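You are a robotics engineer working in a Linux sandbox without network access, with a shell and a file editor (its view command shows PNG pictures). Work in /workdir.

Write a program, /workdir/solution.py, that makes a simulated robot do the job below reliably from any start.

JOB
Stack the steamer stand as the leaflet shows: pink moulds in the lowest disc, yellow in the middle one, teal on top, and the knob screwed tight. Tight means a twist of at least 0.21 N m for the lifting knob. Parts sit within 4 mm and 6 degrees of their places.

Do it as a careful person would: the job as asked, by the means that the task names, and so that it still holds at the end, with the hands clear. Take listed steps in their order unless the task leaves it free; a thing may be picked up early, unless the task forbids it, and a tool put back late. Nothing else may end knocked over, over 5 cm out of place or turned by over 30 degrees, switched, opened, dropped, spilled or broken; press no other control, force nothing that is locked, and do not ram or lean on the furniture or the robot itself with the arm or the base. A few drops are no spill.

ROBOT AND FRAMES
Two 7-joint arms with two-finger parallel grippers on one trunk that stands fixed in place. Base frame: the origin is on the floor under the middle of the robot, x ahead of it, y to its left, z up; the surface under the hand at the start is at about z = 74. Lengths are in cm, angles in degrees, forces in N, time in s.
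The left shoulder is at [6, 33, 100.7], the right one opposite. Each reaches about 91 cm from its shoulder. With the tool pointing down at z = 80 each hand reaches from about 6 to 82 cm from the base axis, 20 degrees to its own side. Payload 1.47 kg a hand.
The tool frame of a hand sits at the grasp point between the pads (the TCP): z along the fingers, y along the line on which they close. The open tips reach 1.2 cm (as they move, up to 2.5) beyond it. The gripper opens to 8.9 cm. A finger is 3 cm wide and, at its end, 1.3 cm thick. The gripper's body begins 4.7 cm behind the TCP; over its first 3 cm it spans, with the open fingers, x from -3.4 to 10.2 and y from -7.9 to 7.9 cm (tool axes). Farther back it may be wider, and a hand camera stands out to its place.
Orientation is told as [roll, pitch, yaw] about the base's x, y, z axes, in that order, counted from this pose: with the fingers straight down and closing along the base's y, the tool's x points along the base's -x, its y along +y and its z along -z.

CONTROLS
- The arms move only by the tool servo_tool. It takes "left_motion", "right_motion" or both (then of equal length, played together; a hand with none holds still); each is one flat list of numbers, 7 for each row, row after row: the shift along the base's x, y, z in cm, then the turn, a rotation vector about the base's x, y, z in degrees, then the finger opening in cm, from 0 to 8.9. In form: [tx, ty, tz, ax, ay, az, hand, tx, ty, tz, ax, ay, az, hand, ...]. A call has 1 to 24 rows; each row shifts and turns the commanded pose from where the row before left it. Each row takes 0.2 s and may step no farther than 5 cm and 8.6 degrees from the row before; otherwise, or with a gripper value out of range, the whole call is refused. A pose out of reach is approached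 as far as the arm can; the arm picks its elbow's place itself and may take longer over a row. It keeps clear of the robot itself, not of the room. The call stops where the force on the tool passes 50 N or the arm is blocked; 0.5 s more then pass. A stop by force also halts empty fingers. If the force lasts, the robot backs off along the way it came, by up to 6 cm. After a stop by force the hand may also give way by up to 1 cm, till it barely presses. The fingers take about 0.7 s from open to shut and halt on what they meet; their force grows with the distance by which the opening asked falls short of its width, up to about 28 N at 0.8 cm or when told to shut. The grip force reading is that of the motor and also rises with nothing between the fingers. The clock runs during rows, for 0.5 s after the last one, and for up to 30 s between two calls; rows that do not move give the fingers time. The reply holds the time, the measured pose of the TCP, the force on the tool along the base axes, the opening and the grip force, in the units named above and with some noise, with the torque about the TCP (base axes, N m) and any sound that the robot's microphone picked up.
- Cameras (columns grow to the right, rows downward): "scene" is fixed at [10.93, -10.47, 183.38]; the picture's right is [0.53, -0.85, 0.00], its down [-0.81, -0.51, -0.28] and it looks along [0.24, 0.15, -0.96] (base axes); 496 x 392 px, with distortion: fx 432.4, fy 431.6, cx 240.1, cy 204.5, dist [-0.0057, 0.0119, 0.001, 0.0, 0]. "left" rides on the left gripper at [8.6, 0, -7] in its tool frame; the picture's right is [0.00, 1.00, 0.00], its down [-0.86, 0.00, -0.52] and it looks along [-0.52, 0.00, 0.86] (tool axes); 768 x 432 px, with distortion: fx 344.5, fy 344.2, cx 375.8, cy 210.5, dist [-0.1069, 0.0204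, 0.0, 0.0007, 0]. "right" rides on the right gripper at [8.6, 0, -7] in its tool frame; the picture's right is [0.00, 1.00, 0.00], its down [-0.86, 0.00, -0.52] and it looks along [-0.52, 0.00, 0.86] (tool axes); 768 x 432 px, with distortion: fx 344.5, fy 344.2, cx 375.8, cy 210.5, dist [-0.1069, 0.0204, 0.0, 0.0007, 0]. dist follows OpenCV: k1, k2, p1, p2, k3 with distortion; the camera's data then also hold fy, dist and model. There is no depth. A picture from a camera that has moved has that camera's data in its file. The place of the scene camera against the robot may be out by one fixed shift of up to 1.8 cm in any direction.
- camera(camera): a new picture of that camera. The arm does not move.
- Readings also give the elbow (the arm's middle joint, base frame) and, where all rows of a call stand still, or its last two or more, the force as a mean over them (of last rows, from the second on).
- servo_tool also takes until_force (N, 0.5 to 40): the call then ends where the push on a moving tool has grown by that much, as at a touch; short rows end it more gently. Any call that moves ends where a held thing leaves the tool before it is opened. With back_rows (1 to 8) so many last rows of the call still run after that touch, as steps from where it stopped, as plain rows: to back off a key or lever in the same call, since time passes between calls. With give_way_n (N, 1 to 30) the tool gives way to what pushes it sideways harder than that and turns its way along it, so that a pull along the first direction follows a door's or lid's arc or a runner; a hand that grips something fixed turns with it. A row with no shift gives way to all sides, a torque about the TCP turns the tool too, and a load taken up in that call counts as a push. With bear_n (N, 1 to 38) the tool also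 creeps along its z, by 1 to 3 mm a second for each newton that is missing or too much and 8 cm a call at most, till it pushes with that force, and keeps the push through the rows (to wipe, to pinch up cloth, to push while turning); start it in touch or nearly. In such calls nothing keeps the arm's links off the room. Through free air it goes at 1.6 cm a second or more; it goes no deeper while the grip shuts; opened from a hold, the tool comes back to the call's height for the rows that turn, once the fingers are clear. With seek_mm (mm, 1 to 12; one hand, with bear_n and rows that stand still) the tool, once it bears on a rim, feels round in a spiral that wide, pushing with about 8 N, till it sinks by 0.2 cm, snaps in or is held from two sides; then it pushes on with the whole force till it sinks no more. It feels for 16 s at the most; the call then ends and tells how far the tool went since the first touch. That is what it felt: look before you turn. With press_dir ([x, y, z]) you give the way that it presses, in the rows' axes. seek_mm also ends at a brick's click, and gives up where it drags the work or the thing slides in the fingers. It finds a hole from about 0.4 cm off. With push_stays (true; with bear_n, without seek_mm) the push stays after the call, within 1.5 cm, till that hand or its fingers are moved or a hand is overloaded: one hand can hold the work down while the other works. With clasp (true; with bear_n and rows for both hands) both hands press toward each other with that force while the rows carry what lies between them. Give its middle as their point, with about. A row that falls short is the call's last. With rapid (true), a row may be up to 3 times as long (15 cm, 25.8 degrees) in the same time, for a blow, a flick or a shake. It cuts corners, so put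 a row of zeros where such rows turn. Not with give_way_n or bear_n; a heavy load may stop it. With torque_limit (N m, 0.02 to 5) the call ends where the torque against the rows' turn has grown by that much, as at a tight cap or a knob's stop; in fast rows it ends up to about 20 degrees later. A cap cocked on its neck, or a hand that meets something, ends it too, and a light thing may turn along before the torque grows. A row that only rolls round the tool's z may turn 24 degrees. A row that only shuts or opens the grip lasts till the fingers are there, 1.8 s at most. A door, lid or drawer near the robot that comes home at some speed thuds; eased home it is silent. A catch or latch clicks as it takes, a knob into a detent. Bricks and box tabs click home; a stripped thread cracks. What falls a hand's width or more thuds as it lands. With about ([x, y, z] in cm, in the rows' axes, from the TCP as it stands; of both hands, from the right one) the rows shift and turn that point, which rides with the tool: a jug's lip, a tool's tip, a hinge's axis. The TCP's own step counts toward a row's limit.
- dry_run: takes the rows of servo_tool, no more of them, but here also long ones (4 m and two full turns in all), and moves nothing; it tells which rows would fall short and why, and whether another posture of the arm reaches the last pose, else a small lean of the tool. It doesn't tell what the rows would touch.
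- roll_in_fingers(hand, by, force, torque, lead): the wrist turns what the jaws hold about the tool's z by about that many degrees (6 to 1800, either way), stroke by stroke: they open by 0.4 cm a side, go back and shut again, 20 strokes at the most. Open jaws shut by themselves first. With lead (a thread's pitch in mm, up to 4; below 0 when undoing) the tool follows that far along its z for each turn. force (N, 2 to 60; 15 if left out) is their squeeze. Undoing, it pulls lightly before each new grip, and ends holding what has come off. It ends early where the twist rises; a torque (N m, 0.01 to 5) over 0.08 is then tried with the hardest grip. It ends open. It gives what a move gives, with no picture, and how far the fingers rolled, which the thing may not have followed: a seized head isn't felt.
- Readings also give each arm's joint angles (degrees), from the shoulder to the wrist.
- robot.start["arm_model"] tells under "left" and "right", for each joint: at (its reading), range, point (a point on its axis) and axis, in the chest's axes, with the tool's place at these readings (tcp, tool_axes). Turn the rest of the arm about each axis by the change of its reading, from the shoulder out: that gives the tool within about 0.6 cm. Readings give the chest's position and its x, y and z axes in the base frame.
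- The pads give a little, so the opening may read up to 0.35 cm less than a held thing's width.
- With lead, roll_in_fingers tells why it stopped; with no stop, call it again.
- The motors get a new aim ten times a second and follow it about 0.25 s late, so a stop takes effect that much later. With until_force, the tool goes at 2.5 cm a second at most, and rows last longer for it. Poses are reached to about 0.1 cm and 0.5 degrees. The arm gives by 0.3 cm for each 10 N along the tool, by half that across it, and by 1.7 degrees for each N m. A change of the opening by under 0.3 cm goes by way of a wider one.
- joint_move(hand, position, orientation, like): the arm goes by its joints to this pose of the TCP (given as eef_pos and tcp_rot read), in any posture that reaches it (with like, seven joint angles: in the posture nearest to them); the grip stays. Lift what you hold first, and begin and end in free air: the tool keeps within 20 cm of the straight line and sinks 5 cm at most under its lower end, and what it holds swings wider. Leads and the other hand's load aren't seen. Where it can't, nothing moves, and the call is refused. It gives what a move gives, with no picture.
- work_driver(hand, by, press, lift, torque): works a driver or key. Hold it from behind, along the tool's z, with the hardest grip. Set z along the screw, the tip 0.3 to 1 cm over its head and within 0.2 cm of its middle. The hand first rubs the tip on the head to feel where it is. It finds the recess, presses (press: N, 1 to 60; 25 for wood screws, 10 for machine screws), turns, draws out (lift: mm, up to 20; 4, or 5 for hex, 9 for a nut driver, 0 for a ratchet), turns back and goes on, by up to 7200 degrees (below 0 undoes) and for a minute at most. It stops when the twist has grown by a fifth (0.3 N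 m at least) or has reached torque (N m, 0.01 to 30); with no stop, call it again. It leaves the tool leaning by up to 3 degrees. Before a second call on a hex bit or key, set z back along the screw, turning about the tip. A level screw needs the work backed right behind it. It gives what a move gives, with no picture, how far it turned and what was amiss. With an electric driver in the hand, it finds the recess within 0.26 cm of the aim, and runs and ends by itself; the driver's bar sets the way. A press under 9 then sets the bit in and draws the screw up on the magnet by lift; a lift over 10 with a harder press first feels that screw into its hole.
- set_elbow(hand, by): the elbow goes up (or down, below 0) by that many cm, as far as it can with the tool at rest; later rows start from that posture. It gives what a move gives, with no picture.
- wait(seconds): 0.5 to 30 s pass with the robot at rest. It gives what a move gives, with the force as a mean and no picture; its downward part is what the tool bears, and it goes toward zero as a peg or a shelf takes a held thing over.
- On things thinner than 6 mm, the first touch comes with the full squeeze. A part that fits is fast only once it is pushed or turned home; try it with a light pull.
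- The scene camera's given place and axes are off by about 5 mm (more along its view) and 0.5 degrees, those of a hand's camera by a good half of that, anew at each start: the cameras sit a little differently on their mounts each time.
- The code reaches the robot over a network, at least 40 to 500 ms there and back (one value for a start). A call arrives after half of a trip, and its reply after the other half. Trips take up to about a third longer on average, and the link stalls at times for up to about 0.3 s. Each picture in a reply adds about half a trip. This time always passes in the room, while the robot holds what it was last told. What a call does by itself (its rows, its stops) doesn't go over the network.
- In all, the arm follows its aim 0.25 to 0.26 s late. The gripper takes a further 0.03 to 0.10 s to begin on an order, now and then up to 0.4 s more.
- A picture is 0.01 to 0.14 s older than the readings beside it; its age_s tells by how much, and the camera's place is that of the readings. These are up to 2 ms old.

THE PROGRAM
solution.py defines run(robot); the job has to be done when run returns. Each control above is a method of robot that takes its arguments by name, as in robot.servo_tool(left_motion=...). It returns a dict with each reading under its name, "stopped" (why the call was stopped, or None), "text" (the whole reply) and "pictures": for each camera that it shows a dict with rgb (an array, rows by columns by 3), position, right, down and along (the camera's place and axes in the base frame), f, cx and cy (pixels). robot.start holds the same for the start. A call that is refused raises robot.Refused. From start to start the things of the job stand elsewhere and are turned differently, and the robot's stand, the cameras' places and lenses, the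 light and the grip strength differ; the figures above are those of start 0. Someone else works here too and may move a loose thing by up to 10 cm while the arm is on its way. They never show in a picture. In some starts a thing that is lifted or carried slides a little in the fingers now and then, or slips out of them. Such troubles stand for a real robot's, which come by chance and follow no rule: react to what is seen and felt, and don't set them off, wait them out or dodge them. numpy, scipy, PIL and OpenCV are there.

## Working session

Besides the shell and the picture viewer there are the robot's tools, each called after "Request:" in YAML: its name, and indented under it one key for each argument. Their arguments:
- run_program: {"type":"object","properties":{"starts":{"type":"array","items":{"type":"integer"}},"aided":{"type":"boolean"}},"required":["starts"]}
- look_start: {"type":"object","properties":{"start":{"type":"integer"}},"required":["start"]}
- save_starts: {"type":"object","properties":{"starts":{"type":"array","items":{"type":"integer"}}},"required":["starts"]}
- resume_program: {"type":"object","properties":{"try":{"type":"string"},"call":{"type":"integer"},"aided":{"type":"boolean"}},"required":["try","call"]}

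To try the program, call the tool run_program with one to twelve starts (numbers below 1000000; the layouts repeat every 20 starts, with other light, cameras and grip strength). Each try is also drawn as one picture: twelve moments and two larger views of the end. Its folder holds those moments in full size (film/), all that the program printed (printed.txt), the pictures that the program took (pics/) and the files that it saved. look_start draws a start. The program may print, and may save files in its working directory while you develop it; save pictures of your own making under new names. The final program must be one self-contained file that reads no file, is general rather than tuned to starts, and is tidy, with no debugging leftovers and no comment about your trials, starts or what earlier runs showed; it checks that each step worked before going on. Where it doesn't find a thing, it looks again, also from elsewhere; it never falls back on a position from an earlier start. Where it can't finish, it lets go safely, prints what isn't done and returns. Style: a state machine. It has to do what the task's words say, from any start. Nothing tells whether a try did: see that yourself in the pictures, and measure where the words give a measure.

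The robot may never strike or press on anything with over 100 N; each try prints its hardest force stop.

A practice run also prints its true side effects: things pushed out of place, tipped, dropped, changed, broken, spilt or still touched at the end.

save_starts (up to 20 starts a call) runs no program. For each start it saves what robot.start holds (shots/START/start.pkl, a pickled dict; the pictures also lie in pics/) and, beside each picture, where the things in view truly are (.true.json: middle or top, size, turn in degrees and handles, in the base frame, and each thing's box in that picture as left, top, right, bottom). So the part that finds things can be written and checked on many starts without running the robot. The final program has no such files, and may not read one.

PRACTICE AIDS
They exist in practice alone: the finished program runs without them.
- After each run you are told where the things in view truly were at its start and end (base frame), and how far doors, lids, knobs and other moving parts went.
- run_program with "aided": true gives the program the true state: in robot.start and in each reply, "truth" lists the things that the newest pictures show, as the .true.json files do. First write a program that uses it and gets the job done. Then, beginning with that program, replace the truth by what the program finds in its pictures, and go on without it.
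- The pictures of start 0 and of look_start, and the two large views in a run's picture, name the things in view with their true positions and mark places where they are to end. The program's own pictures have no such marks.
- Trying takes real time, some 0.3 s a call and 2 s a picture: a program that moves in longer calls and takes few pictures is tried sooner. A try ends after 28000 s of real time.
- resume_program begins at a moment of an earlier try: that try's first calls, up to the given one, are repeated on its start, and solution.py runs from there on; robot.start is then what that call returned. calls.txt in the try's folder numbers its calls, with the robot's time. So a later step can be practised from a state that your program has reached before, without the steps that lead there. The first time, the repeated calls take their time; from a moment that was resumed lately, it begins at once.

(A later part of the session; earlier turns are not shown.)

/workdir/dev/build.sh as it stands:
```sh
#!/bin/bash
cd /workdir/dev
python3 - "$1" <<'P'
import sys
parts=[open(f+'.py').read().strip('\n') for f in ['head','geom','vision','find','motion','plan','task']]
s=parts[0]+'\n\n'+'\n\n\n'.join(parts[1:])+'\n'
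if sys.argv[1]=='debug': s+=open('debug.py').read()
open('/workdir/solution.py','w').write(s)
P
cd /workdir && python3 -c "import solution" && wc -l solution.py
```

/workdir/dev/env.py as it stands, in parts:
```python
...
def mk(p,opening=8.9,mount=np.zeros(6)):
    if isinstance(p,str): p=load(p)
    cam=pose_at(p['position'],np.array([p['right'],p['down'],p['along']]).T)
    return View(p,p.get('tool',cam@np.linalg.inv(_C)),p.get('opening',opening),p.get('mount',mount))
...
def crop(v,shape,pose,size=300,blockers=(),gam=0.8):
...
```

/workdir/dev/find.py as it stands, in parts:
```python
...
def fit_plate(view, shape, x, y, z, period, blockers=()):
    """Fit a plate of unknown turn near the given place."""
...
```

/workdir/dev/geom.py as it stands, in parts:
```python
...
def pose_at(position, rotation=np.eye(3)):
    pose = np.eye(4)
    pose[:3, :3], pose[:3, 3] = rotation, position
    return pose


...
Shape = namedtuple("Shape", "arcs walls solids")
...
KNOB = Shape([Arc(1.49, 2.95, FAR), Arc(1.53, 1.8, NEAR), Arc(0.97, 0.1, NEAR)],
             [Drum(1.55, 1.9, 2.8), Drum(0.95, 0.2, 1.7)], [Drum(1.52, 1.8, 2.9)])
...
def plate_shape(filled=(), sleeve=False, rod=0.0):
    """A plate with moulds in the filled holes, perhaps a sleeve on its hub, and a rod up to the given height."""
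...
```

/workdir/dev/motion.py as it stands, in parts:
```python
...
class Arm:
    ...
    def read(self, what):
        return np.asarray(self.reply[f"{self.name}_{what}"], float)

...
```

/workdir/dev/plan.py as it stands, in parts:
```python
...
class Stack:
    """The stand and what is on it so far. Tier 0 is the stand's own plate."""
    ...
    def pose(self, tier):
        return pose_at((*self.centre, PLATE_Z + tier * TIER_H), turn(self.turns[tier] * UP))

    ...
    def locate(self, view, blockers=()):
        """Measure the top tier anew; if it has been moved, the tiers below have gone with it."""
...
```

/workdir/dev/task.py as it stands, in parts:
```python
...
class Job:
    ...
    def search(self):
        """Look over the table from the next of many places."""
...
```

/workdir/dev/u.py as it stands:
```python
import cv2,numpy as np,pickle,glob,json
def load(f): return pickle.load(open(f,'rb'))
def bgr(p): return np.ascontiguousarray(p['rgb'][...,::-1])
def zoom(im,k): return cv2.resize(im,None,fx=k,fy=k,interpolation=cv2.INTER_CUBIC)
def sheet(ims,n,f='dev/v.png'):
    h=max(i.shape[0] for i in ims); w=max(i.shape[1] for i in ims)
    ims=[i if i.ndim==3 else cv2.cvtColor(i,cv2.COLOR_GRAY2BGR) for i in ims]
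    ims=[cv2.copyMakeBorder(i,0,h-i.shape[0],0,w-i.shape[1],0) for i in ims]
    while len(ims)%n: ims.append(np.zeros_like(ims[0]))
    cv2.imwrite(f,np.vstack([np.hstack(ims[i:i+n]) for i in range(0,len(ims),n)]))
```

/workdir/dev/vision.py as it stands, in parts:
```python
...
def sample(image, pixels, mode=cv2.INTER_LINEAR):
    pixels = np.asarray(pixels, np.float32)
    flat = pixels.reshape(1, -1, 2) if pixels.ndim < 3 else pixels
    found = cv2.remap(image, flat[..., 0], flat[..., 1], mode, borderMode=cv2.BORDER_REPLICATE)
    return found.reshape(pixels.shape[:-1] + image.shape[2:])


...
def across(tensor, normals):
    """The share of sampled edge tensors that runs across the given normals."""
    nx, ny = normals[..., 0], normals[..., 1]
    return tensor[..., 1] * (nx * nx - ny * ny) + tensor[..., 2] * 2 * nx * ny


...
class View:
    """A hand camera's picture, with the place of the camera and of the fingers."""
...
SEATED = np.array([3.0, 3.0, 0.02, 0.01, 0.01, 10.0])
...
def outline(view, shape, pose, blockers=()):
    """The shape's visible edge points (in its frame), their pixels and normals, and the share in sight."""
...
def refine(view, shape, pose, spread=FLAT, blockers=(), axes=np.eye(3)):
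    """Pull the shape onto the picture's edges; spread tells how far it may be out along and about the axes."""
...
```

View /workdir/runs/008_start0/film.png

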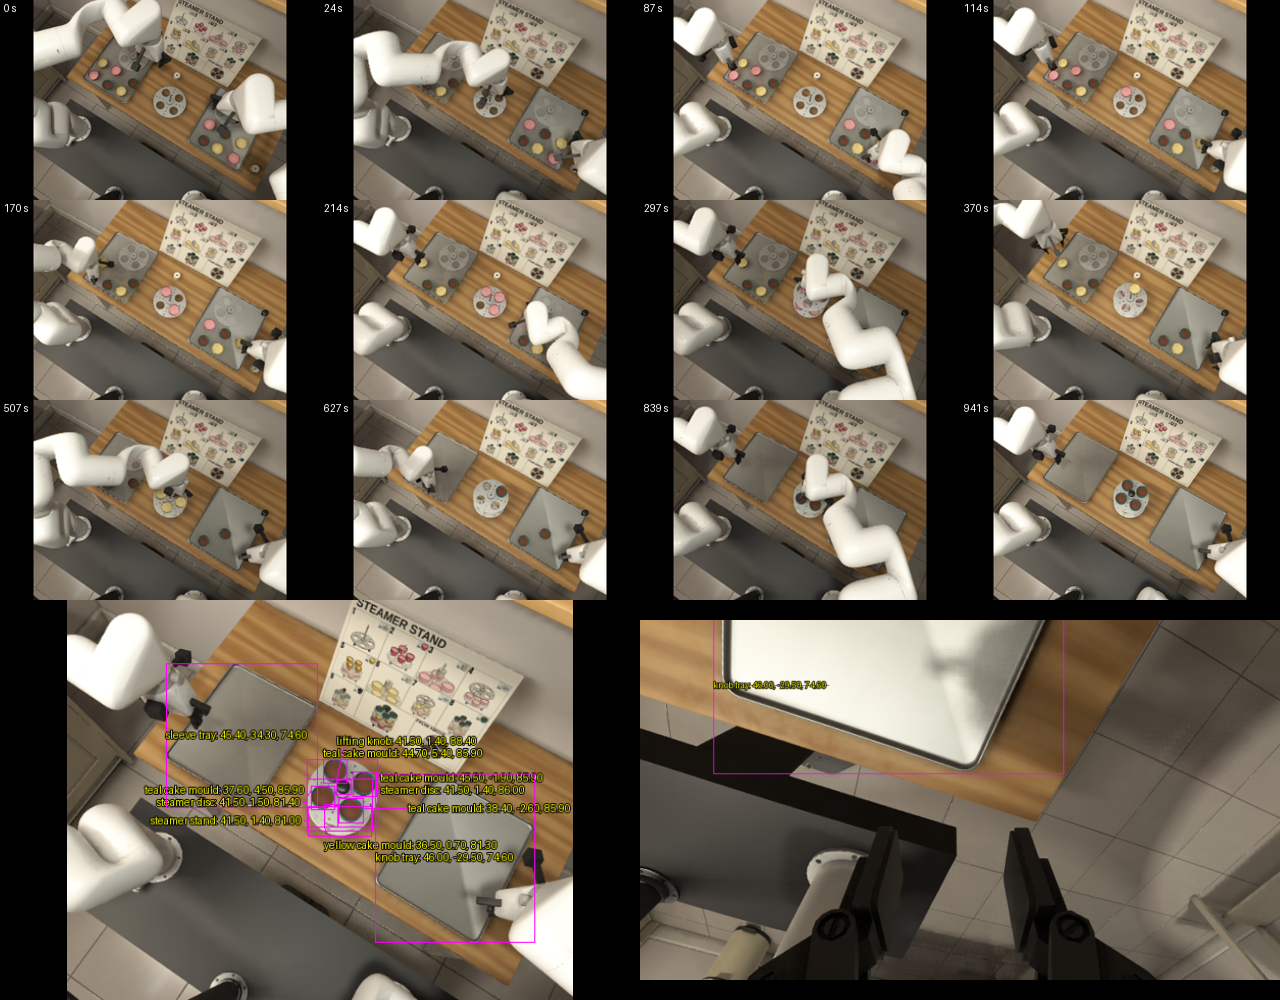

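```bash
cd /workdir && cp solution.py dev/sol_008.py && grep -v "^   pic\|^\[.*\] \(AIM\|CARRY\|RELEASE\|TURN_DISC\|APPROACH\|GRASP\|CHECK\|SEAT\|THREAD\)" runs/008_start0/printed.txt | cut -c1-190 | sed -n 1,75p
```

```text
[0] SURVEY
   elbow right [ -4.62 -52.32 120.84] -> [ -8.49 -37.21 126.18] [  12.  -41.  -14.  139.   -9.   81. -146.]
[15] FIND_STAND
   stack True [41.41  1.22] [53.14] q 0.89 sh 1.00 dz -0.20 tilt 0.5
[21] CALIBRATE
   mount 4 [ 0.04  0.16 -0.14  0.13  0.53 -0.09] misfit 0.39
   stack True [41.48  1.51] [53.45] q 0.88 sh 1.00 dz 0.01 tilt 0.2
   mounts [array([ 0.04,  0.16, -0.14,  0.13,  0.53, -0.09]), array([0., 0., 0., 0., 0., 0.])] [] [64.7  0.7]
[37] CALIBRATE
   mount 4 [ 0.02  0.04  0.   -0.26 -0.06 -0.16] misfit 0.36
   stack True [41.44  1.57] [53.21] q 0.93 sh 1.00 dz 0.02 tilt 0.2
   mounts [array([ 0.04,  0.16, -0.14,  0.13,  0.53, -0.09]), array([ 0.02,  0.04,  0.  , -0.26, -0.06, -0.16])] [('disc', [54.0, -27.0]), ('knob', [62.0, -42.0]), ('sleeve', [34.0, -49.0]),
[57] PLAN
   errand right pink [ 33.32 -38.12  74.26] lean -10 cost 2.6 hole 0 [44.5   5.65 75.1 ] w -55 cpu 1.2
   settle [-0.04 -0.05  0.06 -0.2  -0.1  -0.1 ]
   part pink [ 33.33 -38.13  74.41] tilt 0.0 q 0.86 misturn 0.0 open 5.07 13.0
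   held q 0.71 [0.41 0.   4.02] d [-0.02 -0.11 -0.01] swing -0.0
   stack True [41.44  1.58] [53.23] q 0.84 sh 0.93 dz 0.04 tilt 0.0
   held q 0.81 [0.38 0.   4.06] d [-0.03 -0.    0.04] swing -0.0
   stack True [41.43  1.6 ] [53.2] q 0.75 sh 0.49 dz 0.07 tilt 0.0
   settle [ 0.01 -0.01  0.06 -0.06  0.    0.2 ]
   ! right [  44.76    5.9    79.17   -0.1   -10.1  -126.6 ] -> [  44.89    6.     79.02    0.01  -10.1  -126.55] F [-0.8  0.1 -0.7] o 5.07 j [ 61.  36. -19.  97.  11.  59. -15.] stopped in 
   left [ 0.07 -0.05  0.   -0.06  0.    0.2 ] F [-0.8  0.1 -0.7] j [ 61.  36. -19.  97.  11.  59. -15.] w -8
   stack True [41.44  1.56] [53.16] q 0.76 sh 1.00 dz -0.00 tilt 0.2
Placed: pink.
   part pink [44.57  5.67 75.08] tilt 1.0 q 1.00 misturn 0.0 open 6.74 0.0
[109] PLAN
   errand left pink [41.   34.08 74.26] lean -10 cost 3.9 hole 2 [38.38 -2.52 75.1 ] w -136 cpu 0.6
   elbow left [  7.65  61.01 109.54] -> [  5.69  58.08 117.39] [ 78. -59. -71. 153. -70.  72. -81.]
   settle [ 0.03  0.05 -0.07  0.1   0.1   0.  ]
   part pink [41.05 34.15 74.33] tilt 0.0 q 0.72 misturn 0.0 open 5.08 13.3
   held q 0.67 [ 0.4  -0.05  4.04] d [-0.08 -0.04 -0.05] swing 0.0
   stack True [41.47  1.51] [53.43] q 0.77 sh 0.88 dz -0.05 tilt 0.2
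   held q 0.68 [ 0.41 -0.05  4.03] d [ 0.01  0.   -0.01] swing -0.0
   stack True [41.49  1.54] [53.39] q 0.65 sh 0.53 dz 0.03 tilt 0.1
   settle [ 0.04 -0.01  0.    0.29 -0.2   0.11]
   left [ 0.09  0.08  0.25 -0.11 -0.1   0.21] F [ 0.7  0.2 -0.3] j [ 97.  28. -47. 123.  16.  41. -86.] w -79
   stack True [41.51  1.54] [53.48] q 0.73 sh 1.00 dz -0.03 tilt 0.4
Placed: pink.
   part pink [38.48 -2.52 75.03] tilt 1.7 q 1.00 misturn 0.0 open 6.76 0.2
[156] PLAN
   errand left pink [32.63 42.67 74.34] lean -10 cost 2.9 hole 3 [45.61 -1.49 75.1 ] w -64 cpu 0.3
   elbow left [ -0.8   52.11 122.33] -> [  0.9   36.54 130.07] [ 13. -21. -25. 157. -22.  50. -40.]
   settle [-0.04 -0.05  0.02  0.2   0.1  -0.1 ]
   part pink [32.56 42.61 74.37] tilt 0.0 q 0.83 misturn 0.0 open 5.09 13.3
   held q 0.74 [ 0.27 -0.06  4.1 ] d [-0.13  0.08 -0.  ] swing -0.0
   stack True [41.47  1.55] [53.46] q 0.73 sh 0.94 dz -0.04 tilt 0.3
   held q 0.78 [ 0.25 -0.07  4.13] d [-0.02 -0.    0.03] swing 0.0
   stack True [41.49  1.55] [53.35] q 0.68 sh 0.51 dz -0.00 tilt 0.1
   settle [ 0.05 -0.04  0.04 -0.09 -0.    0.15]
   ! left [ 45.97  -1.75  79.65   0.1  -10.   143.5 ] -> [ 46.03  -1.87  79.22   0.25  -9.9  143.23] F [-0.1  0.8  0.7] o 5.09 j [ 34.  31.   7. 102.  -3.  57.   6.] stopped in row 8 (left h
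   left [ 0.04  0.07  0.44 -0.09 -0.1   0.15] F [-0.1  0.8  0.7] j [ 34.  31.   7. 102.  -3.  57.   6.] w 4
   stack True [41.51  1.54] [53.42] q 0.75 sh 1.00 dz -0.03 tilt 0.4
Placed: pink.
   part pink [45.62 -1.51 75.05] tilt 0.7 q 1.00 misturn 0.0 open 6.73 0.1
[192] PLAN
   errand right pink [ 41.58 -20.89  74.34] lean -10 cost 4.1 hole 1 [37.42  4.58 75.1 ] w -116 cpu 0.1
   settle [ 0.04  0.05  0.05  0.1  -0.2  -0.1 ]
   part pink [ 41.58 -20.93  74.37] tilt 0.0 q 0.83 misturn 0.0 open 5.09 13.7
   held q 0.70 [0.38 0.   4.04] d [-0.02  0.07 -0.02] swing 0.0
   stack True [41.49  1.55] [53.3] q 0.69 sh 0.91 dz 0.00 tilt 0.1
   held q 0.66 [0.39 0.01 4.03] d [ 0.01  0.01 -0.01] swing 0.0
   stack True [41.47  1.55] [53.29] q 0.68 sh 0.53 dz 0.05 tilt 0.2
   settle [-0.02  0.01 -0.07 -0.15 -0.01 -0.39]
   left [ 0.04  0.01  0.15 -0.15 -0.01 -0.29] F [ 1.1 -0.6 -0.4] j [ 93.  26. -40. 123.  10.  38. -95.] w -93
   stack True [41.49  1.57] [53.15] q 0.71 sh 1.00 dz 0.02 tilt 0.2
Placed: pink.
   part pink [37.43  4.7  75.11] tilt 1.2 q 1.00 misturn 0.0 open 6.74 0.0
[230] PLAN
   errand right sleeve [ 34.46 -48.71  74.12] lean 0 cost 0.0 hole None [41.49  1.57 77.6 ] w -74 cpu 0.2
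   elbow right [ -6.02 -51.03 121.05] -> [ -1.73 -39.94 128.83] [ 19. -26. -50. 155. -27.  46. -52.]
   settle [-0.02  0.   -0.08 -0.1  -0.   -0.1 ]
   part sleeve [ 34.62 -48.74  74.05] tilt 0.0 q 0.89 misturn 0.0 open 3.29 24.6
   held q 0.67 [-0.03 -0.01  4.18] d [-0.04  0.1   0.1 ] swing -0.0
   stack True [41.5   1.55] [53.04] q 0.77 sh 0.95 dz 0.02 tilt 0.7
```

```bash
cd /workdir && cat > dev/dig.py <<'E'
import sys,re,glob,numpy as np
for pat in sys.argv[1:]:
  for d in sorted(glob.glob('runs/'+pat+'*')):
    L=open(d+'/printed.txt').read().split('\n'); t='0'; st=''; out=[]; n=0; hq=[];sq=[];mis=[];el=0; kind=''
    for l in L:
        m=re.match(r'\[(\d+)\] (\w+)',l)
        if m:
            t,st=m.groups()
            if st in('SEARCH','LOST','GIVE_UP','SET_DOWN') or (st=='FIND_STAND' and n): out.append(f'{t} {st}')
            continue
        if l.startswith('Placed'): n+=1
        elif l.startswith('   errand'):
            kind=l.split()[2]; lean=int(re.search(r'lean (\S+)',l)[1]); c=float(re.search(r'cost (\S+)',l)[1])
            if c>9 or abs(lean)>10: out.append(f'{t}'+l[9:60]+' c%.0f'%c)
        elif l.startswith('   held'):
            q=float(l.split()[2]); hq.append(q); dd=np.array(re.search(r' d \[(.*?)\]',l)[1].split(),float); sw=float(l.split()[-1])
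            if np.linalg.norm(dd)>0.35 or abs(sw)>2 or q<0.55: out.append(f'{t} {st} {kind} slid {dd} {sw} q{q}')
        elif l.startswith('   stack'):
            q=float(re.search(r' q (\S+)',l)[1]); sq.append(q)
            if 'False' in l or q<0.55: out.append(f'{t} {st} {kind}'+l[2:110])
        elif l.startswith('   part') and st=='CHECK': mis.append(float(re.search(r'misturn (\S+)',l)[1]))
        elif l.startswith('   elbow'): el+=1
        elif l.startswith('   !'):
            if 'as much as was asked' not in l or st not in('SEAT','THREAD','SET_DOWN') or 'sound' in l: out.append(f'{t} {st} {kind} '+re.sub(r'\s+',' ',l)[:330])
        elif l.startswith('   roll'): out.append('roll '+' '.join(re.findall(r'eef_pos: (\[.*?\])',l)+re.findall(r'rolled: (\S+)',l)+re.findall(r'stopped: (.*)',l)))
        elif l.startswith('   travel'): out.append(f'{t} {st} '+re.sub(r'\s+',' ',l))
        elif l and not l.startswith('   '): out.append(f'{t} {l[:110]}')
    print('==',d[5:],'placed',n,'t',t,'heldq %.2f stackq %.2f'%(min(hq or [0]),min(sq or [0])),'misturn',max(map(abs,mis or [0])),'elbow',el)
    lim=int(__import__('os').environ.get('N',14))
    for o in (out if len(out)<=lim else out[:lim-3]+['...']+out[-3:]): print('  ',o)
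E
N=30 python3 dev/dig.py 008; grep -A400 "errand right knob" runs/008_start0/printed.txt | grep "held\|settle\|!\|stack" | cut -c1-150 | head -22; grep "^   part\|errand" runs/008_start0/printed.txt | grep -A2 "errand.*\(disc\|sleeve\)" | cut -c1-120
```

```text
== 008_start0 placed 16 t 938 heldq 0.66 stackq 0.57 misturn 0.7 elbow 5
   292 The disc part missed the rod; lifting it and trying again.
   348 AIM yellow slid [0.05 0.05 0.81] -0.0 q0.84
   462 AIM yellow slid [-0.01  0.07 -0.66] -0.0 q0.83
   498 The sleeve part missed the rod; lifting it and trying again.
   547 AIM disc slid [-0.13 -0.09  0.35] 0.0 q0.71
   547 The disc part jammed on the rod; lifting it and trying again.
   566 AIM disc slid [-0.1  -0.   -0.04] 4.5 q0.79
   653 GRASP teal  ! right [ 32.92 -22.3 82.08 -0.1 0.1 -134.9 ] -> [ 33.1 -22.22 81.83 -0.32 0.08 -134.84] F [-0.7 0.1 -0.6] o 4.51 j [ 28. -20. -7. 164. -4. 36. -21.] stopped in row 6 (right hand): the held thing left the tool; the commanded pose is now the measured one
   664 LOST
   664 The teal part has slipped out; looking for it.
   756 The knob part missed the rod; lifting it and trying again.
   roll [41.5, 1.41, 91.18] 1050.0
   roll [41.47, 1.46, 91.06] 900.0
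   roll [41.45, 1.41, 91.05] 208.0 the twist at the wrist rose to the torque asked for
   settle [ 0.06 -0.04 -0.08 -0.    0.1   0.2 ]
   held q 0.71 [-0.04 -0.02  3.87] d [ 0.06  0.09 -0.06] swing -0.0
   stack True [41.47  1.56] [52.83  8.33 52.2 ] q 0.66 sh 0.75 dz 0.03 tilt 1.0
   held q 0.69 [-0.01 -0.01  3.83] d [ 0.03  0.   -0.04] swing -0.0
   stack True [41.52  1.52] [52.83  8.33 52.32] q 0.66 sh 0.72 dz 0.06 tilt 1.0
   settle [ 0.01 -0.09 -0.06 -0.    0.    0.2 ]
   ! right [  41.55    1.58   91.6     0.      0.3  -134.8 ] -> [  41.5     1.3    90.6     0.1     0.1  -135.08] F [ 0.6  2.8 -0.8] o 3.14 j [ 37.   
   held q 0.71 [-0.   -0.01  3.83] d [ 0.01  0.   -0.  ] swing -0.0
   stack True [41.48  1.53] [52.83  8.33 52.28] q 0.65 sh 0.77 dz 0.05 tilt 0.8
   held q 0.71 [ 0.02 -0.01  3.8 ] d [ 0.02 -0.   -0.03] swing -0.0
   stack True [41.49  1.54] [52.83  8.33 52.31] q 0.63 sh 0.73 dz 0.05 tilt 0.8
   settle [ 0.03 -0.03  0.02 -0.1   0.   -0.3 ]
   ! right [  41.51    1.61   91.27    0.1     0.4  -135.3 ] -> [  41.49    1.64   90.57   -0.22    0.18 -134.76] F [ 2.7  2.9 -1.4] o 3.14 j [ 37.   
   errand right sleeve [ 34.46 -48.71  74.12] lean 0 cost 0.0 hole None [41.49  1.57 77.6 ] w -74 cpu 0.2
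   part sleeve [ 34.62 -48.74  74.05] tilt 0.0 q 0.89 misturn 0.0 open 3.29 24.6
   part sleeve [41.44  1.58 77.61] tilt 0.6 q 1.00 misturn 0.0 open 4.8 0.1
   errand right disc [ 54.   -26.71  74.4 ] lean 0 cost 0.0 hole None [41.47  1.59 80.6 ] w -38 cpu 0.2
   part disc [ 54.01 -26.69  74.44] tilt 0.0 q 0.90 misturn 0.0 open 3.19 22.8
   part disc [41.51  1.62 80.63] tilt 0.1 q 1.00 misturn -0.1 open 4.73 0.1
--
   errand left sleeve [55.52  5.74 74.07] lean 0 cost 1.9 hole None [41.51  1.57 82.2 ] w 29 cpu 0.5
   part sleeve [55.73  5.65 74.01] tilt 0.0 q 0.74 misturn 0.6 open 3.22 22.0
   part sleeve [41.53  1.51 82.18] tilt 1.4 q 1.00 misturn 0.7 open 4.83 0.1
   errand left disc [53.54 31.58 74.35] lean 0 cost 0.0 hole None [41.5   1.53 85.2 ] w -43 cpu 0.1
   part disc [53.51 31.57 74.41] tilt 0.0 q 0.88 misturn 0.7 open 3.19 22.1
   part disc [41.49  1.5  85.21] tilt 0.1 q 1.00 misturn 0.0 open 4.76 0.0
```

```bash
cd /workdir && show(){ awk -v a=$2 -v b=$3 '/^\[[0-9]+\]/{t=substr($1,2)+0} t>=a&&t<=b' runs/$1*/printed.txt | grep -v "^   pic" | sed 's/  */ /g; s/ j \[.*the force on the tool changed.*/ TOUCH/' | cut -c1-${4:-150}; }; declare -f show > dev/show.sh; show 008 290 312 | grep -v "^\["; echo; show 008 498 520 | grep -v "^\["; echo; show 008 547 585 | grep -v "^\["
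```

```text
 held q 0.79 [ 0.05 -0.01 3.04] d [ 0.01 -0.09 0.01] swing -0.0
 stack True [41.54 1.58] [52.87] q 0.70 sh 0.62 dz -0.07 tilt 0.2
 held q 0.82 [ 0.05 -0.01 3.39] d [-0. -0. 0.35] swing -0.0
 settle [ 0. 0.02 0.03 0. 0.1 -0.21]
 ! right [ 41.62 1.59 91.09 0. 0. -172.2 ] -> [ 41.4 1.81 90.17 -0. -0.16 -171.9 ] F [-1.1 -0.7 -0.8] o 3.19 TOUCH
The disc part missed the rod; lifting it and trying again.
 left [-0.03 0.04 9.89 0. 0.1 -0.21] F [-0.4 1.1 -1.3] j [ 41. 6. 3. 114. -0. 60. 37.] w 36
 held q 0.80 [ 0.05 -0.01 3.39] d [-0. 0. -0.] swing 0.0
 stack True [41.51 1.58] [52.83] q 0.71 sh 0.62 dz -0.09 tilt 0.2
 held q 0.82 [ 0.05 -0.01 3.39] d [-0. -0. 0.] swing 0.0
 settle [ 0.06 0.05 0.1 0.1 0.1 -0.09]
 left [ 0.01 0.03 0.13 -0.2 -0.3 -0.09] F [-2.8 -2.2 -1. ] j [ 39. 15. 5. 121. -1. 45. 37.] w 37

 held q 0.78 [-0.22 -0.07 4.1 ] d [-0.08 0.1 0.03] swing -0.0
 stack True [41.52 1.57] [52.83 8.43] q 0.71 sh 0.89 dz -0.01 tilt 0.6
 held q 0.76 [-0.19 -0.07 4.08] d [ 0.02 0. -0.02] swing -0.0
 stack True [41.51 1.55] [52.83 8.38] q 0.71 sh 0.86 dz -0.02 tilt 0.5
 settle [ 0.09 -0.01 0. 0. 0. 0.3 ]
 ! left [ 41.78 1.33 91.9 0.1 -0.2 180.2 ] -> [ 41.86 1.48 90.72 0.1 -0.2 180.24] F [ 0.7 -0.1 -1.5] o 3.22 TOUCH
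The sleeve part missed the rod; lifting it and trying again.
 left [ 0.22 -0.23 7.57 0. 0. 0.2 ] F [0.3 0.1 0. ] j [ 48. 4. -7. 118. 1. 59. 41.] w 42
 held q 0.77 [-0.22 -0.07 4.11] d [-0.03 -0. 0.03] swing -0.0
 stack True [41.5 1.55] [52.83 8.38] q 0.71 sh 0.88 dz 0.01 tilt 0.6
 held q 0.78 [-0.21 -0.07 4.09] d [ 0.01 0. -0.02] swing -0.0
 stack True [41.51 1.58] [52.83 8.39] q 0.73 sh 0.84 dz -0.00 tilt 0.5
 settle [-0.01 -0.08 0. 0. 0. 0.2 ]
 left [-0.05 0.03 0. 0. 0. 0.2 ] F [ 0.3 0.6 -1. ] j [ 48. 9. -6. 124. 2. 47. 40.] w 42

 held q 0.71 [-0.3 -0.07 3.24] d [-0.13 -0.09 0.35] swing 0.0
 stack True [41.5 1.53] [52.83 8.35] q 0.66 sh 0.78 dz 0.00 tilt 0.3
 held q 0.79 [-0.3 -0.07 3.24] d [-0. -0. -0.] swing -0.0
 settle [ 0.01 0.03 0.02 -0. -0.1 0.01]
 ! left [ 41.62 1.31 89.5 -0.5 0. 142.5 ] -> [ 41.51 1.21 88.46 -0.39 0.26 142.47] F [ 0.5 1.1 -0.8] o 3.19 TOUCH
 ! left [ 41.73 1.28 89.49 -0.4 0. 142.4 ] -> [ 41.62 1.31 88.52 -0.5 0. 142.5 ] F [0.5 0.6 0.3] o 3.19 TOUCH
 ! left [ 41.68 1.3 89.43 -0.5 0. 142.5 ] -> [ 41.73 1.28 88.52 -0.4 0. 142.4 ] F [ 2.9 2. -1.6] o 3.19 TOUCH
 ! left [ 41.68 1.26 89.45 -0.5 0.1 142.5 ] -> [ 41.68 1.3 88.52 -0.5 0. 142.5 ] F [-0.9 2.6 -0.5] o 3.19 TOUCH
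The disc part jammed on the rod; lifting it and trying again.
 left [-0.04 0.06 5.38 -0. 0.1 0.01] F [-0.1 -0.3 -1.2] j [ 46. 3. -4. 118. -0. 58. 4.] w 4
 held q 0.79 [-0.4 -0.07 3.2 ] d [-0.1 -0. -0.04] swing 4.5
 stack True [41.46 1.53] [52.83 8.33] q 0.64 sh 0.80 dz -0.01 tilt 0.3
 held q 0.84 [-0.4 -0.07 3.2 ] d [ 0. -0. 0.] swing 0.0
 settle [ 0.02 -0.06 0.02 -0.34 -0.03 0.1 ]
 left [-0.03 0.07 0.1 -0.44 -0.03 0.1 ] F [ 0.3 0.3 -3.1] j [ 43. 4. -1. 128. -0. 44. 5.] w 4
 stack True [41.49 1.5 ] [52.83 8.33 52.85] q 0.91 sh 0.90 dz 0.01 tilt 0.1
Placed: disc.
 part disc [41.49 1.5 85.21] tilt 0.1 q 1.00 misturn 0.0 open 4.76 0.0
 errand left teal [39.6 22.44 74.34] lean 10 cost 1.2 hole 3 [45.55 -1.58 84.3 ] w -13 cpu 1.5
```

```bash
cd /workdir && cat >> dev/env.py <<'E'
def runview(run,i):
    d=glob.glob(f'/workdir/runs/{run}*')[0]; M=load(d+'/meta.pkl')[i]
    fs=sorted([f for f in glob.glob(d+'/pics/*.png') if not os.path.basename(f).startswith('000_')],key=lambda f:int(os.path.basename(f).split('_')[0]))
    j=json.load(open(fs[i][:-4]+'.json')); j['rgb']=cv2.imread(fs[i])[...,::-1].copy()
    v=View(j,M['tool'],M['opening'],M['mount']); v.meta=M; v.file=fs[i]
    if M['stack']: v.stack=Stack(np.eye(4)); v.stack.__dict__.update(M['stack'])
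    return v
E
cat runs/008_start0/pics/$(ls runs/008_start0/pics | grep json | tail -1) | head -c 600; cat > dev/e5.py <<'E'
from env import *
mL,mR=load('dev/m0.pkl'); ims=[]
v=runview('008',90); v.stack.locate(v,[]); P=pose_at((*v.stack.centre,86.8)); print(v.stack.centre, refine(v,KNOB,P).pose[:3,3]); ims.append(crop(v,KNOB,P,380,gam=0.5))
for i in (85,89):
    v=runview('008',i)
    P=v.tool@v.meta['held'][1] if v.meta['held'] else pose_at((62.4,-41.7,74.0)); P=refine(v,KNOB,P).pose; print(P[:3,3]); ims.append(crop(v,KNOB,P,380,gam=0.5))
for f in sorted(glob.glob('runs/004_start0/P7[2-4]*')):
    v=mk(f,3.1 if 'in' in f else 4.7,mR); P=refine(v,KNOB,pose_at((41.5,1.5,87.2))).pose; print(f,v.tool[:3,3],P[:3,3]); ims.append(crop(v,KNOB,P,380,gam=0.5))
sheet(ims,3)
E
python3 dev/e5.py
```

```text
{"position": [43.49, 9.95, 102.05], "right": [0.9719, -0.2353, 0.0089], "down": [-0.2047, -0.8257, 0.5257], "along": [-0.1164, -0.5127, -0.8506], "f": 344.5, "cx": 375.8, "cy": 210.5, "fy": 344.2, "dist": [-0.1069, 0.0204, 0.0, 0.0007, 0], "model": "radial", "age_s": 0.109}[41.49  1.41] [41.53  1.51 86.79]
[ 62.3  -41.77  74.01]
[41.49  1.33 88.63]
runs/004_start0/P72_r_knob_in.pkl [41.54  1.52 91.38] [41.36  1.59 87.47]
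runs/004_start0/P73_r_knob_roll.pkl [41.46  1.61 91.04] [41.44  1.46 87.15]
runs/004_start0/P74_r_knob_roll.pkl [41.42  1.52 90.9 ] [41.42  1.41 86.96]
```

View /workdir/dev/v.png

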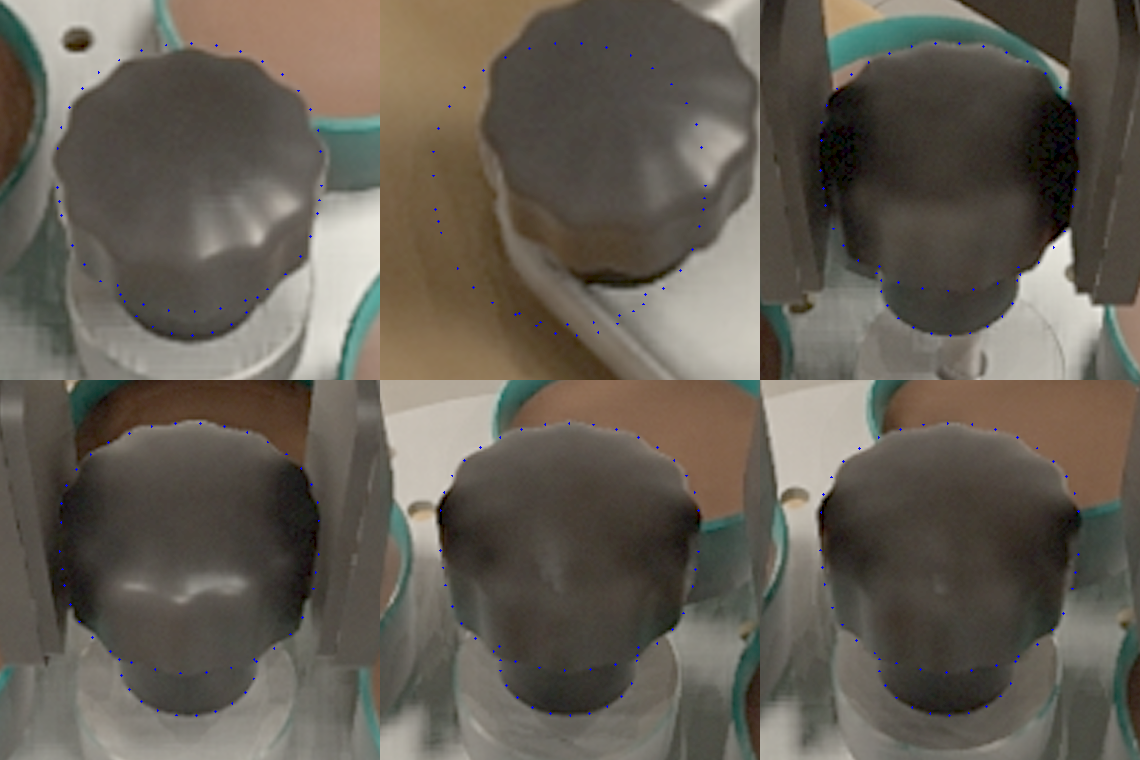

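```bash
cd /workdir && cat > dev/e5.py <<'E'
from env import *
mL,mR=load('dev/m0.pkl')
v0=runview('008',90); v0.stack.locate(v0,[]); D=[(v0,pose_at((*v0.stack.centre,86.8)))]
for n,z in (('P73',87.12),('P74',86.86)):
    v=mk(glob.glob(f'runs/004_start0/{n}*')[0],4.7,mR)
    sh=plate_shape((0,1,2,3),False,2.7); f=fit_plate(v,sh,41.45,1.5,85.2,90,[(pose_at((41.45,1.5,z)),KNOB.solids)])
    f=refine(v,sh,pose_at((*f.pose[:2,3],85.2),f.pose[:3,:3]),SEATED); print(f.pose[:3,3],f.quality,f.share); D.append((v,pose_at((*f.pose[:2,3],z))))
ims=[]
for v,P in D:
    for arc in KNOB.arcs:
        best=[]
        for r in np.arange(arc.r-0.3,arc.r+0.2,0.02):
            line=outline(v,Shape([arc._replace(r=r)],[],KNOB.solids if arc.r<1 else []),P)
            s=np.sqrt(np.maximum(across(sample(v.tensor,line.pixels),line.normals),0)); best.append((np.mean(s/(s+2*v.faint**.5)),r))
        print(arc[:3],'r=%.2f s=%.2f'%max(best)[::-1],end=' | ')
    print()
    ims.append(crop(v,KNOB,P,400,gam=0.5))
sheet(ims,3)
E
python3 dev/e5.py
```

```text
[41.47  1.61 85.2 ] 0.5536279598896485 0.8137108792846498
[41.47  1.6  85.2 ] 0.5655838572705277 0.8003003003003003
(1.49, 2.95, -1) r=1.43 s=0.80 | (1.53, 1.8, 1) r=1.65 s=0.63 | (0.97, 0.1, 1) r=1.07 s=0.86 | 
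(1.49, 2.95, -1) r=1.37 s=0.60 | (1.53, 1.8, 1) r=1.59 s=0.48 | (0.97, 0.1, 1) r=1.05 s=0.75 | 
(1.49, 2.95, -1) r=1.41 s=0.62 | (1.53, 1.8, 1) r=1.61 s=0.50 | (0.97, 0.1, 1) r=1.05 s=0.71 | 
```

View /workdir/dev/v.png

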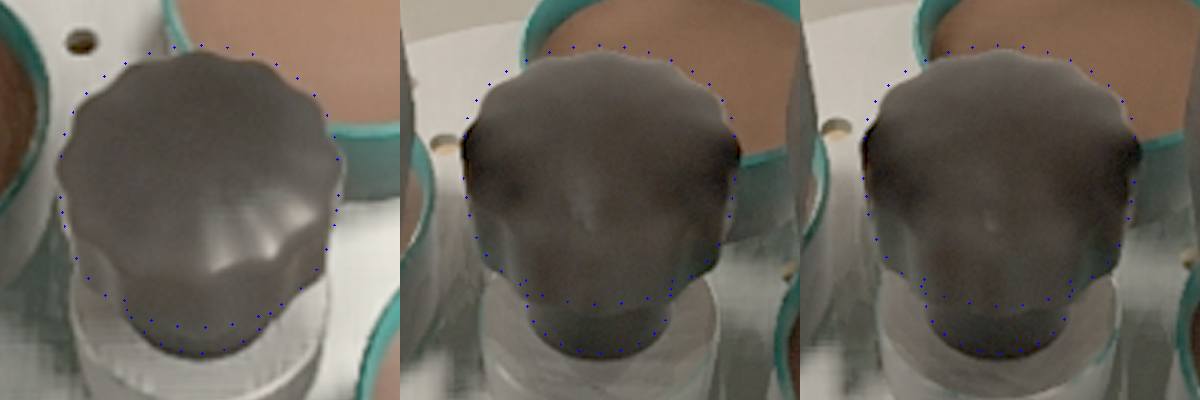

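```bash
cd /workdir/dev; wc -l head.py geom.py vision.py find.py motion.py plan.py task.py debug.py; cat build.sh; cat head.py geom.py
```

```text
   16 head.py
  128 geom.py
  200 vision.py
  218 find.py
  201 motion.py
  151 plan.py
  482 task.py
   84 debug.py
 1480 total
#!/bin/bash
cd /workdir/dev
python3 - "$1" <<'P'
import sys
parts=[open(f+'.py').read().strip('\n') for f in ['head','geom','vision','find','motion','plan','task']]
s=parts[0]+'\n\n'+'\n\n\n'.join(parts[1:])+'\n'
if sys.argv[1]=='debug': s+=open('debug.py').read()
open('/workdir/solution.py','w').write(s)
P
cd /workdir && python3 -c "import solution" && wc -l solution.py
"""Stack the steamer stand: moulds, sleeves and discs tier by tier, then screw on the knob.

Lengths are in cm, angles in degrees, forces in N. A pose is a 4 x 4 matrix; a part's frame has
its origin in the middle of its foot and its z along its axis.
"""
import itertools
import math
from collections import namedtuple
from dataclasses import dataclass
from enum import Enum, auto

import cv2
import numpy as np
from scipy.optimize import least_squares, linear_sum_assignment
from scipy.spatial.transform import Rotation

# ---------------------------------------------------------------- poses

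UP = np.array([0.0, 0.0, 1.0])


def turn(vector):
    return Rotation.from_rotvec(vector, degrees=True).as_matrix()


def pose_at(position, rotation=np.eye(3)):
    pose = np.eye(4)
    pose[:3, :3], pose[:3, 3] = rotation, position
    return pose


def carry(pose, points):
    return np.asarray(points, float) @ pose[:3, :3].T + pose[:3, 3]


def nudged(pose, step):
    """The pose shifted by step[:3] and turned about its own origin by step[3:]."""
    return pose_at(pose[:3, 3] + step[:3], turn(step[3:]) @ pose[:3, :3])


def heading(angle):
    return np.array([math.cos(math.radians(angle)), math.sin(math.radians(angle)), 0.0])


def bearing(vector):
    return math.degrees(math.atan2(vector[1], vector[0]))


def wrap(angle, period=360.0):
    return (angle + period / 2) % period - period / 2


def tilt_of(pose):
    return math.degrees(math.acos(np.clip(pose[2, 2], -1, 1)))


def apart(a, b):
    """Distance on the table between two points."""
    return math.hypot(a[0] - b[0], a[1] - b[1])


# ---------------------------------------------------------------- the parts and the gripper

TABLE_Z = 74.0
TRAY_FLOOR, TRAY_RIM = 0.4, 1.2
PLATE_R, PLATE_H = 8.25, 0.3
HOLE_RING, HOLE_R = 5.1, 2.13
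HUB_R, HUB_H = 1.65, 1.6
SLEEVE_H = 3.0
MOULD_R, MOULD_H, MOULD_FOOT = 2.65, 3.2, 1.2
KNOB_R, KNOB_H = 1.55, 3.15
LEG_H = 2.0
TIER_H = HUB_H + SLEEVE_H
ROD_R, ROD_H, THREAD_H, BORE_R = 0.35, 11.9, 1.3, 0.43
LEAFLET_WIDTH, LEAFLET_DEPTH, LEAFLET_H = 42.0, 14.7, 26.3

FAR, NEAR, ROUND = -1, 1, 0
Arc = namedtuple("Arc", "r z side x y", defaults=(0.0, 0.0))
Drum = namedtuple("Drum", "r z0 z1 x y", defaults=(0.0, 0.0))
Shape = namedtuple("Shape", "arcs walls solids")

MOULD = Shape([Arc(2.63, 3.2, FAR), Arc(2.5, 2.52, FAR), Arc(2.56, 3.11, NEAR), Arc(2.55, 1.24, NEAR)],
              [], [Drum(2.55, 1.25, 2.5), Drum(1.9, 0.0, 1.25)])
SLEEVE = Shape([Arc(1.64, 3.0, ROUND), Arc(1.63, 0.08, NEAR), Arc(BORE_R, 2.91, FAR)],
               [Drum(1.65, 0.2, 2.8)], [Drum(1.65, 0.0, 2.85)])
KNOB = Shape([Arc(1.49, 2.95, FAR), Arc(1.53, 1.8, NEAR), Arc(0.97, 0.1, NEAR)],
             [Drum(1.55, 1.9, 2.8), Drum(0.95, 0.2, 1.7)], [Drum(1.52, 1.8, 2.9)])


def hole_place(hole):
    """Where a mould's foot is when it sits in one of the four holes, in the plate's frame."""
    return HOLE_RING * heading(90 * hole) + (PLATE_H - MOULD_FOOT) * UP


def shifted(shape, by):
    x, y, z = by
    drums = [[Drum(d.r, d.z0 + z, d.z1 + z, x, y) for d in group] for group in (shape.walls, shape.solids)]
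    return Shape([Arc(a.r, a.z + z, a.side, x, y) for a in shape.arcs], *drums)


def plate_shape(filled=(), sleeve=False, rod=0.0):
    """A plate with moulds in the filled holes, perhaps a sleeve on its hub, and a rod up to the given height."""
    arcs = [Arc(PLATE_R, PLATE_H, FAR), Arc(PLATE_R, 0.0, NEAR), Arc(HUB_R, PLATE_H, NEAR)]
    shape = Shape(arcs, [], [Drum(PLATE_R, 0.0, PLATE_H), Drum(HUB_R, PLATE_H, HUB_H)])
    extras = [shifted(MOULD, hole_place(hole)) for hole in filled]
    for hole in range(4):
        arcs += [Arc(0.25, PLATE_H, ROUND, *(r * heading(90 * hole + 45))[:2]) for r in (3.6, 5.4, 7.2)]
        if hole not in filled:
            arcs.append(Arc(HOLE_R, PLATE_H, ROUND, *hole_place(hole)[:2]))
    if sleeve:
        extras.append(shifted(SLEEVE._replace(arcs=SLEEVE.arcs[:1]), HUB_H * UP))
    else:
        arcs.append(Arc(HUB_R, HUB_H, ROUND))
    if rod:
        foot = TIER_H if sleeve else HUB_H
        extras.append(Shape([], [Drum(ROD_R, foot + 0.3, rod - THREAD_H)], [Drum(ROD_R + 0.15, foot - 0.1, rod)]))
    else:
        arcs.append(Arc(BORE_R, HUB_H, ROUND))
    return Shape(*(sum(groups, []) for groups in zip(shape, *extras)))


Kind = namedtuple("Kind", "shape radius height")
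COLOURS = ("pink", "yellow", "teal")
KINDS = {"sleeve": Kind(SLEEVE, HUB_R, SLEEVE_H), "knob": Kind(KNOB, KNOB_R, KNOB_H),
         "disc": Kind(plate_shape(), PLATE_R, HUB_H), **{c: Kind(MOULD, MOULD_R, MOULD_H) for c in COLOURS}}

WIDE_OPEN = 8.9


def tip_reach(opening):
    """How far the finger tips stand out beyond the TCP."""
    return float(np.interp(opening, [0.0, 3.3, 5.3, 6.5, 8.9], [2.45, 2.46, 2.21, 2.0, 1.21]))


def finger_boxes(opening):
    """The fingers and their knuckles as (low corner, high corner) in the tool frame."""
    tip, y = tip_reach(opening), opening / 2
    one = [((-1.55, y, tip - 6.0), (1.55, y + 1.0, tip)),
           ((-1.3, y, tip - 6.0), (1.3, y + 1.7, tip - 1.0)),
           ((-1.75, y + 0.3, tip - 9.0), (1.75, y + 2.7, tip - 4.1))]
    other = [((lo[0], -hi[1], lo[2]), (hi[0], -lo[1], hi[2])) for lo, hi in one]
    return [(np.array(lo), np.array(hi)) for lo, hi in one + other]
```

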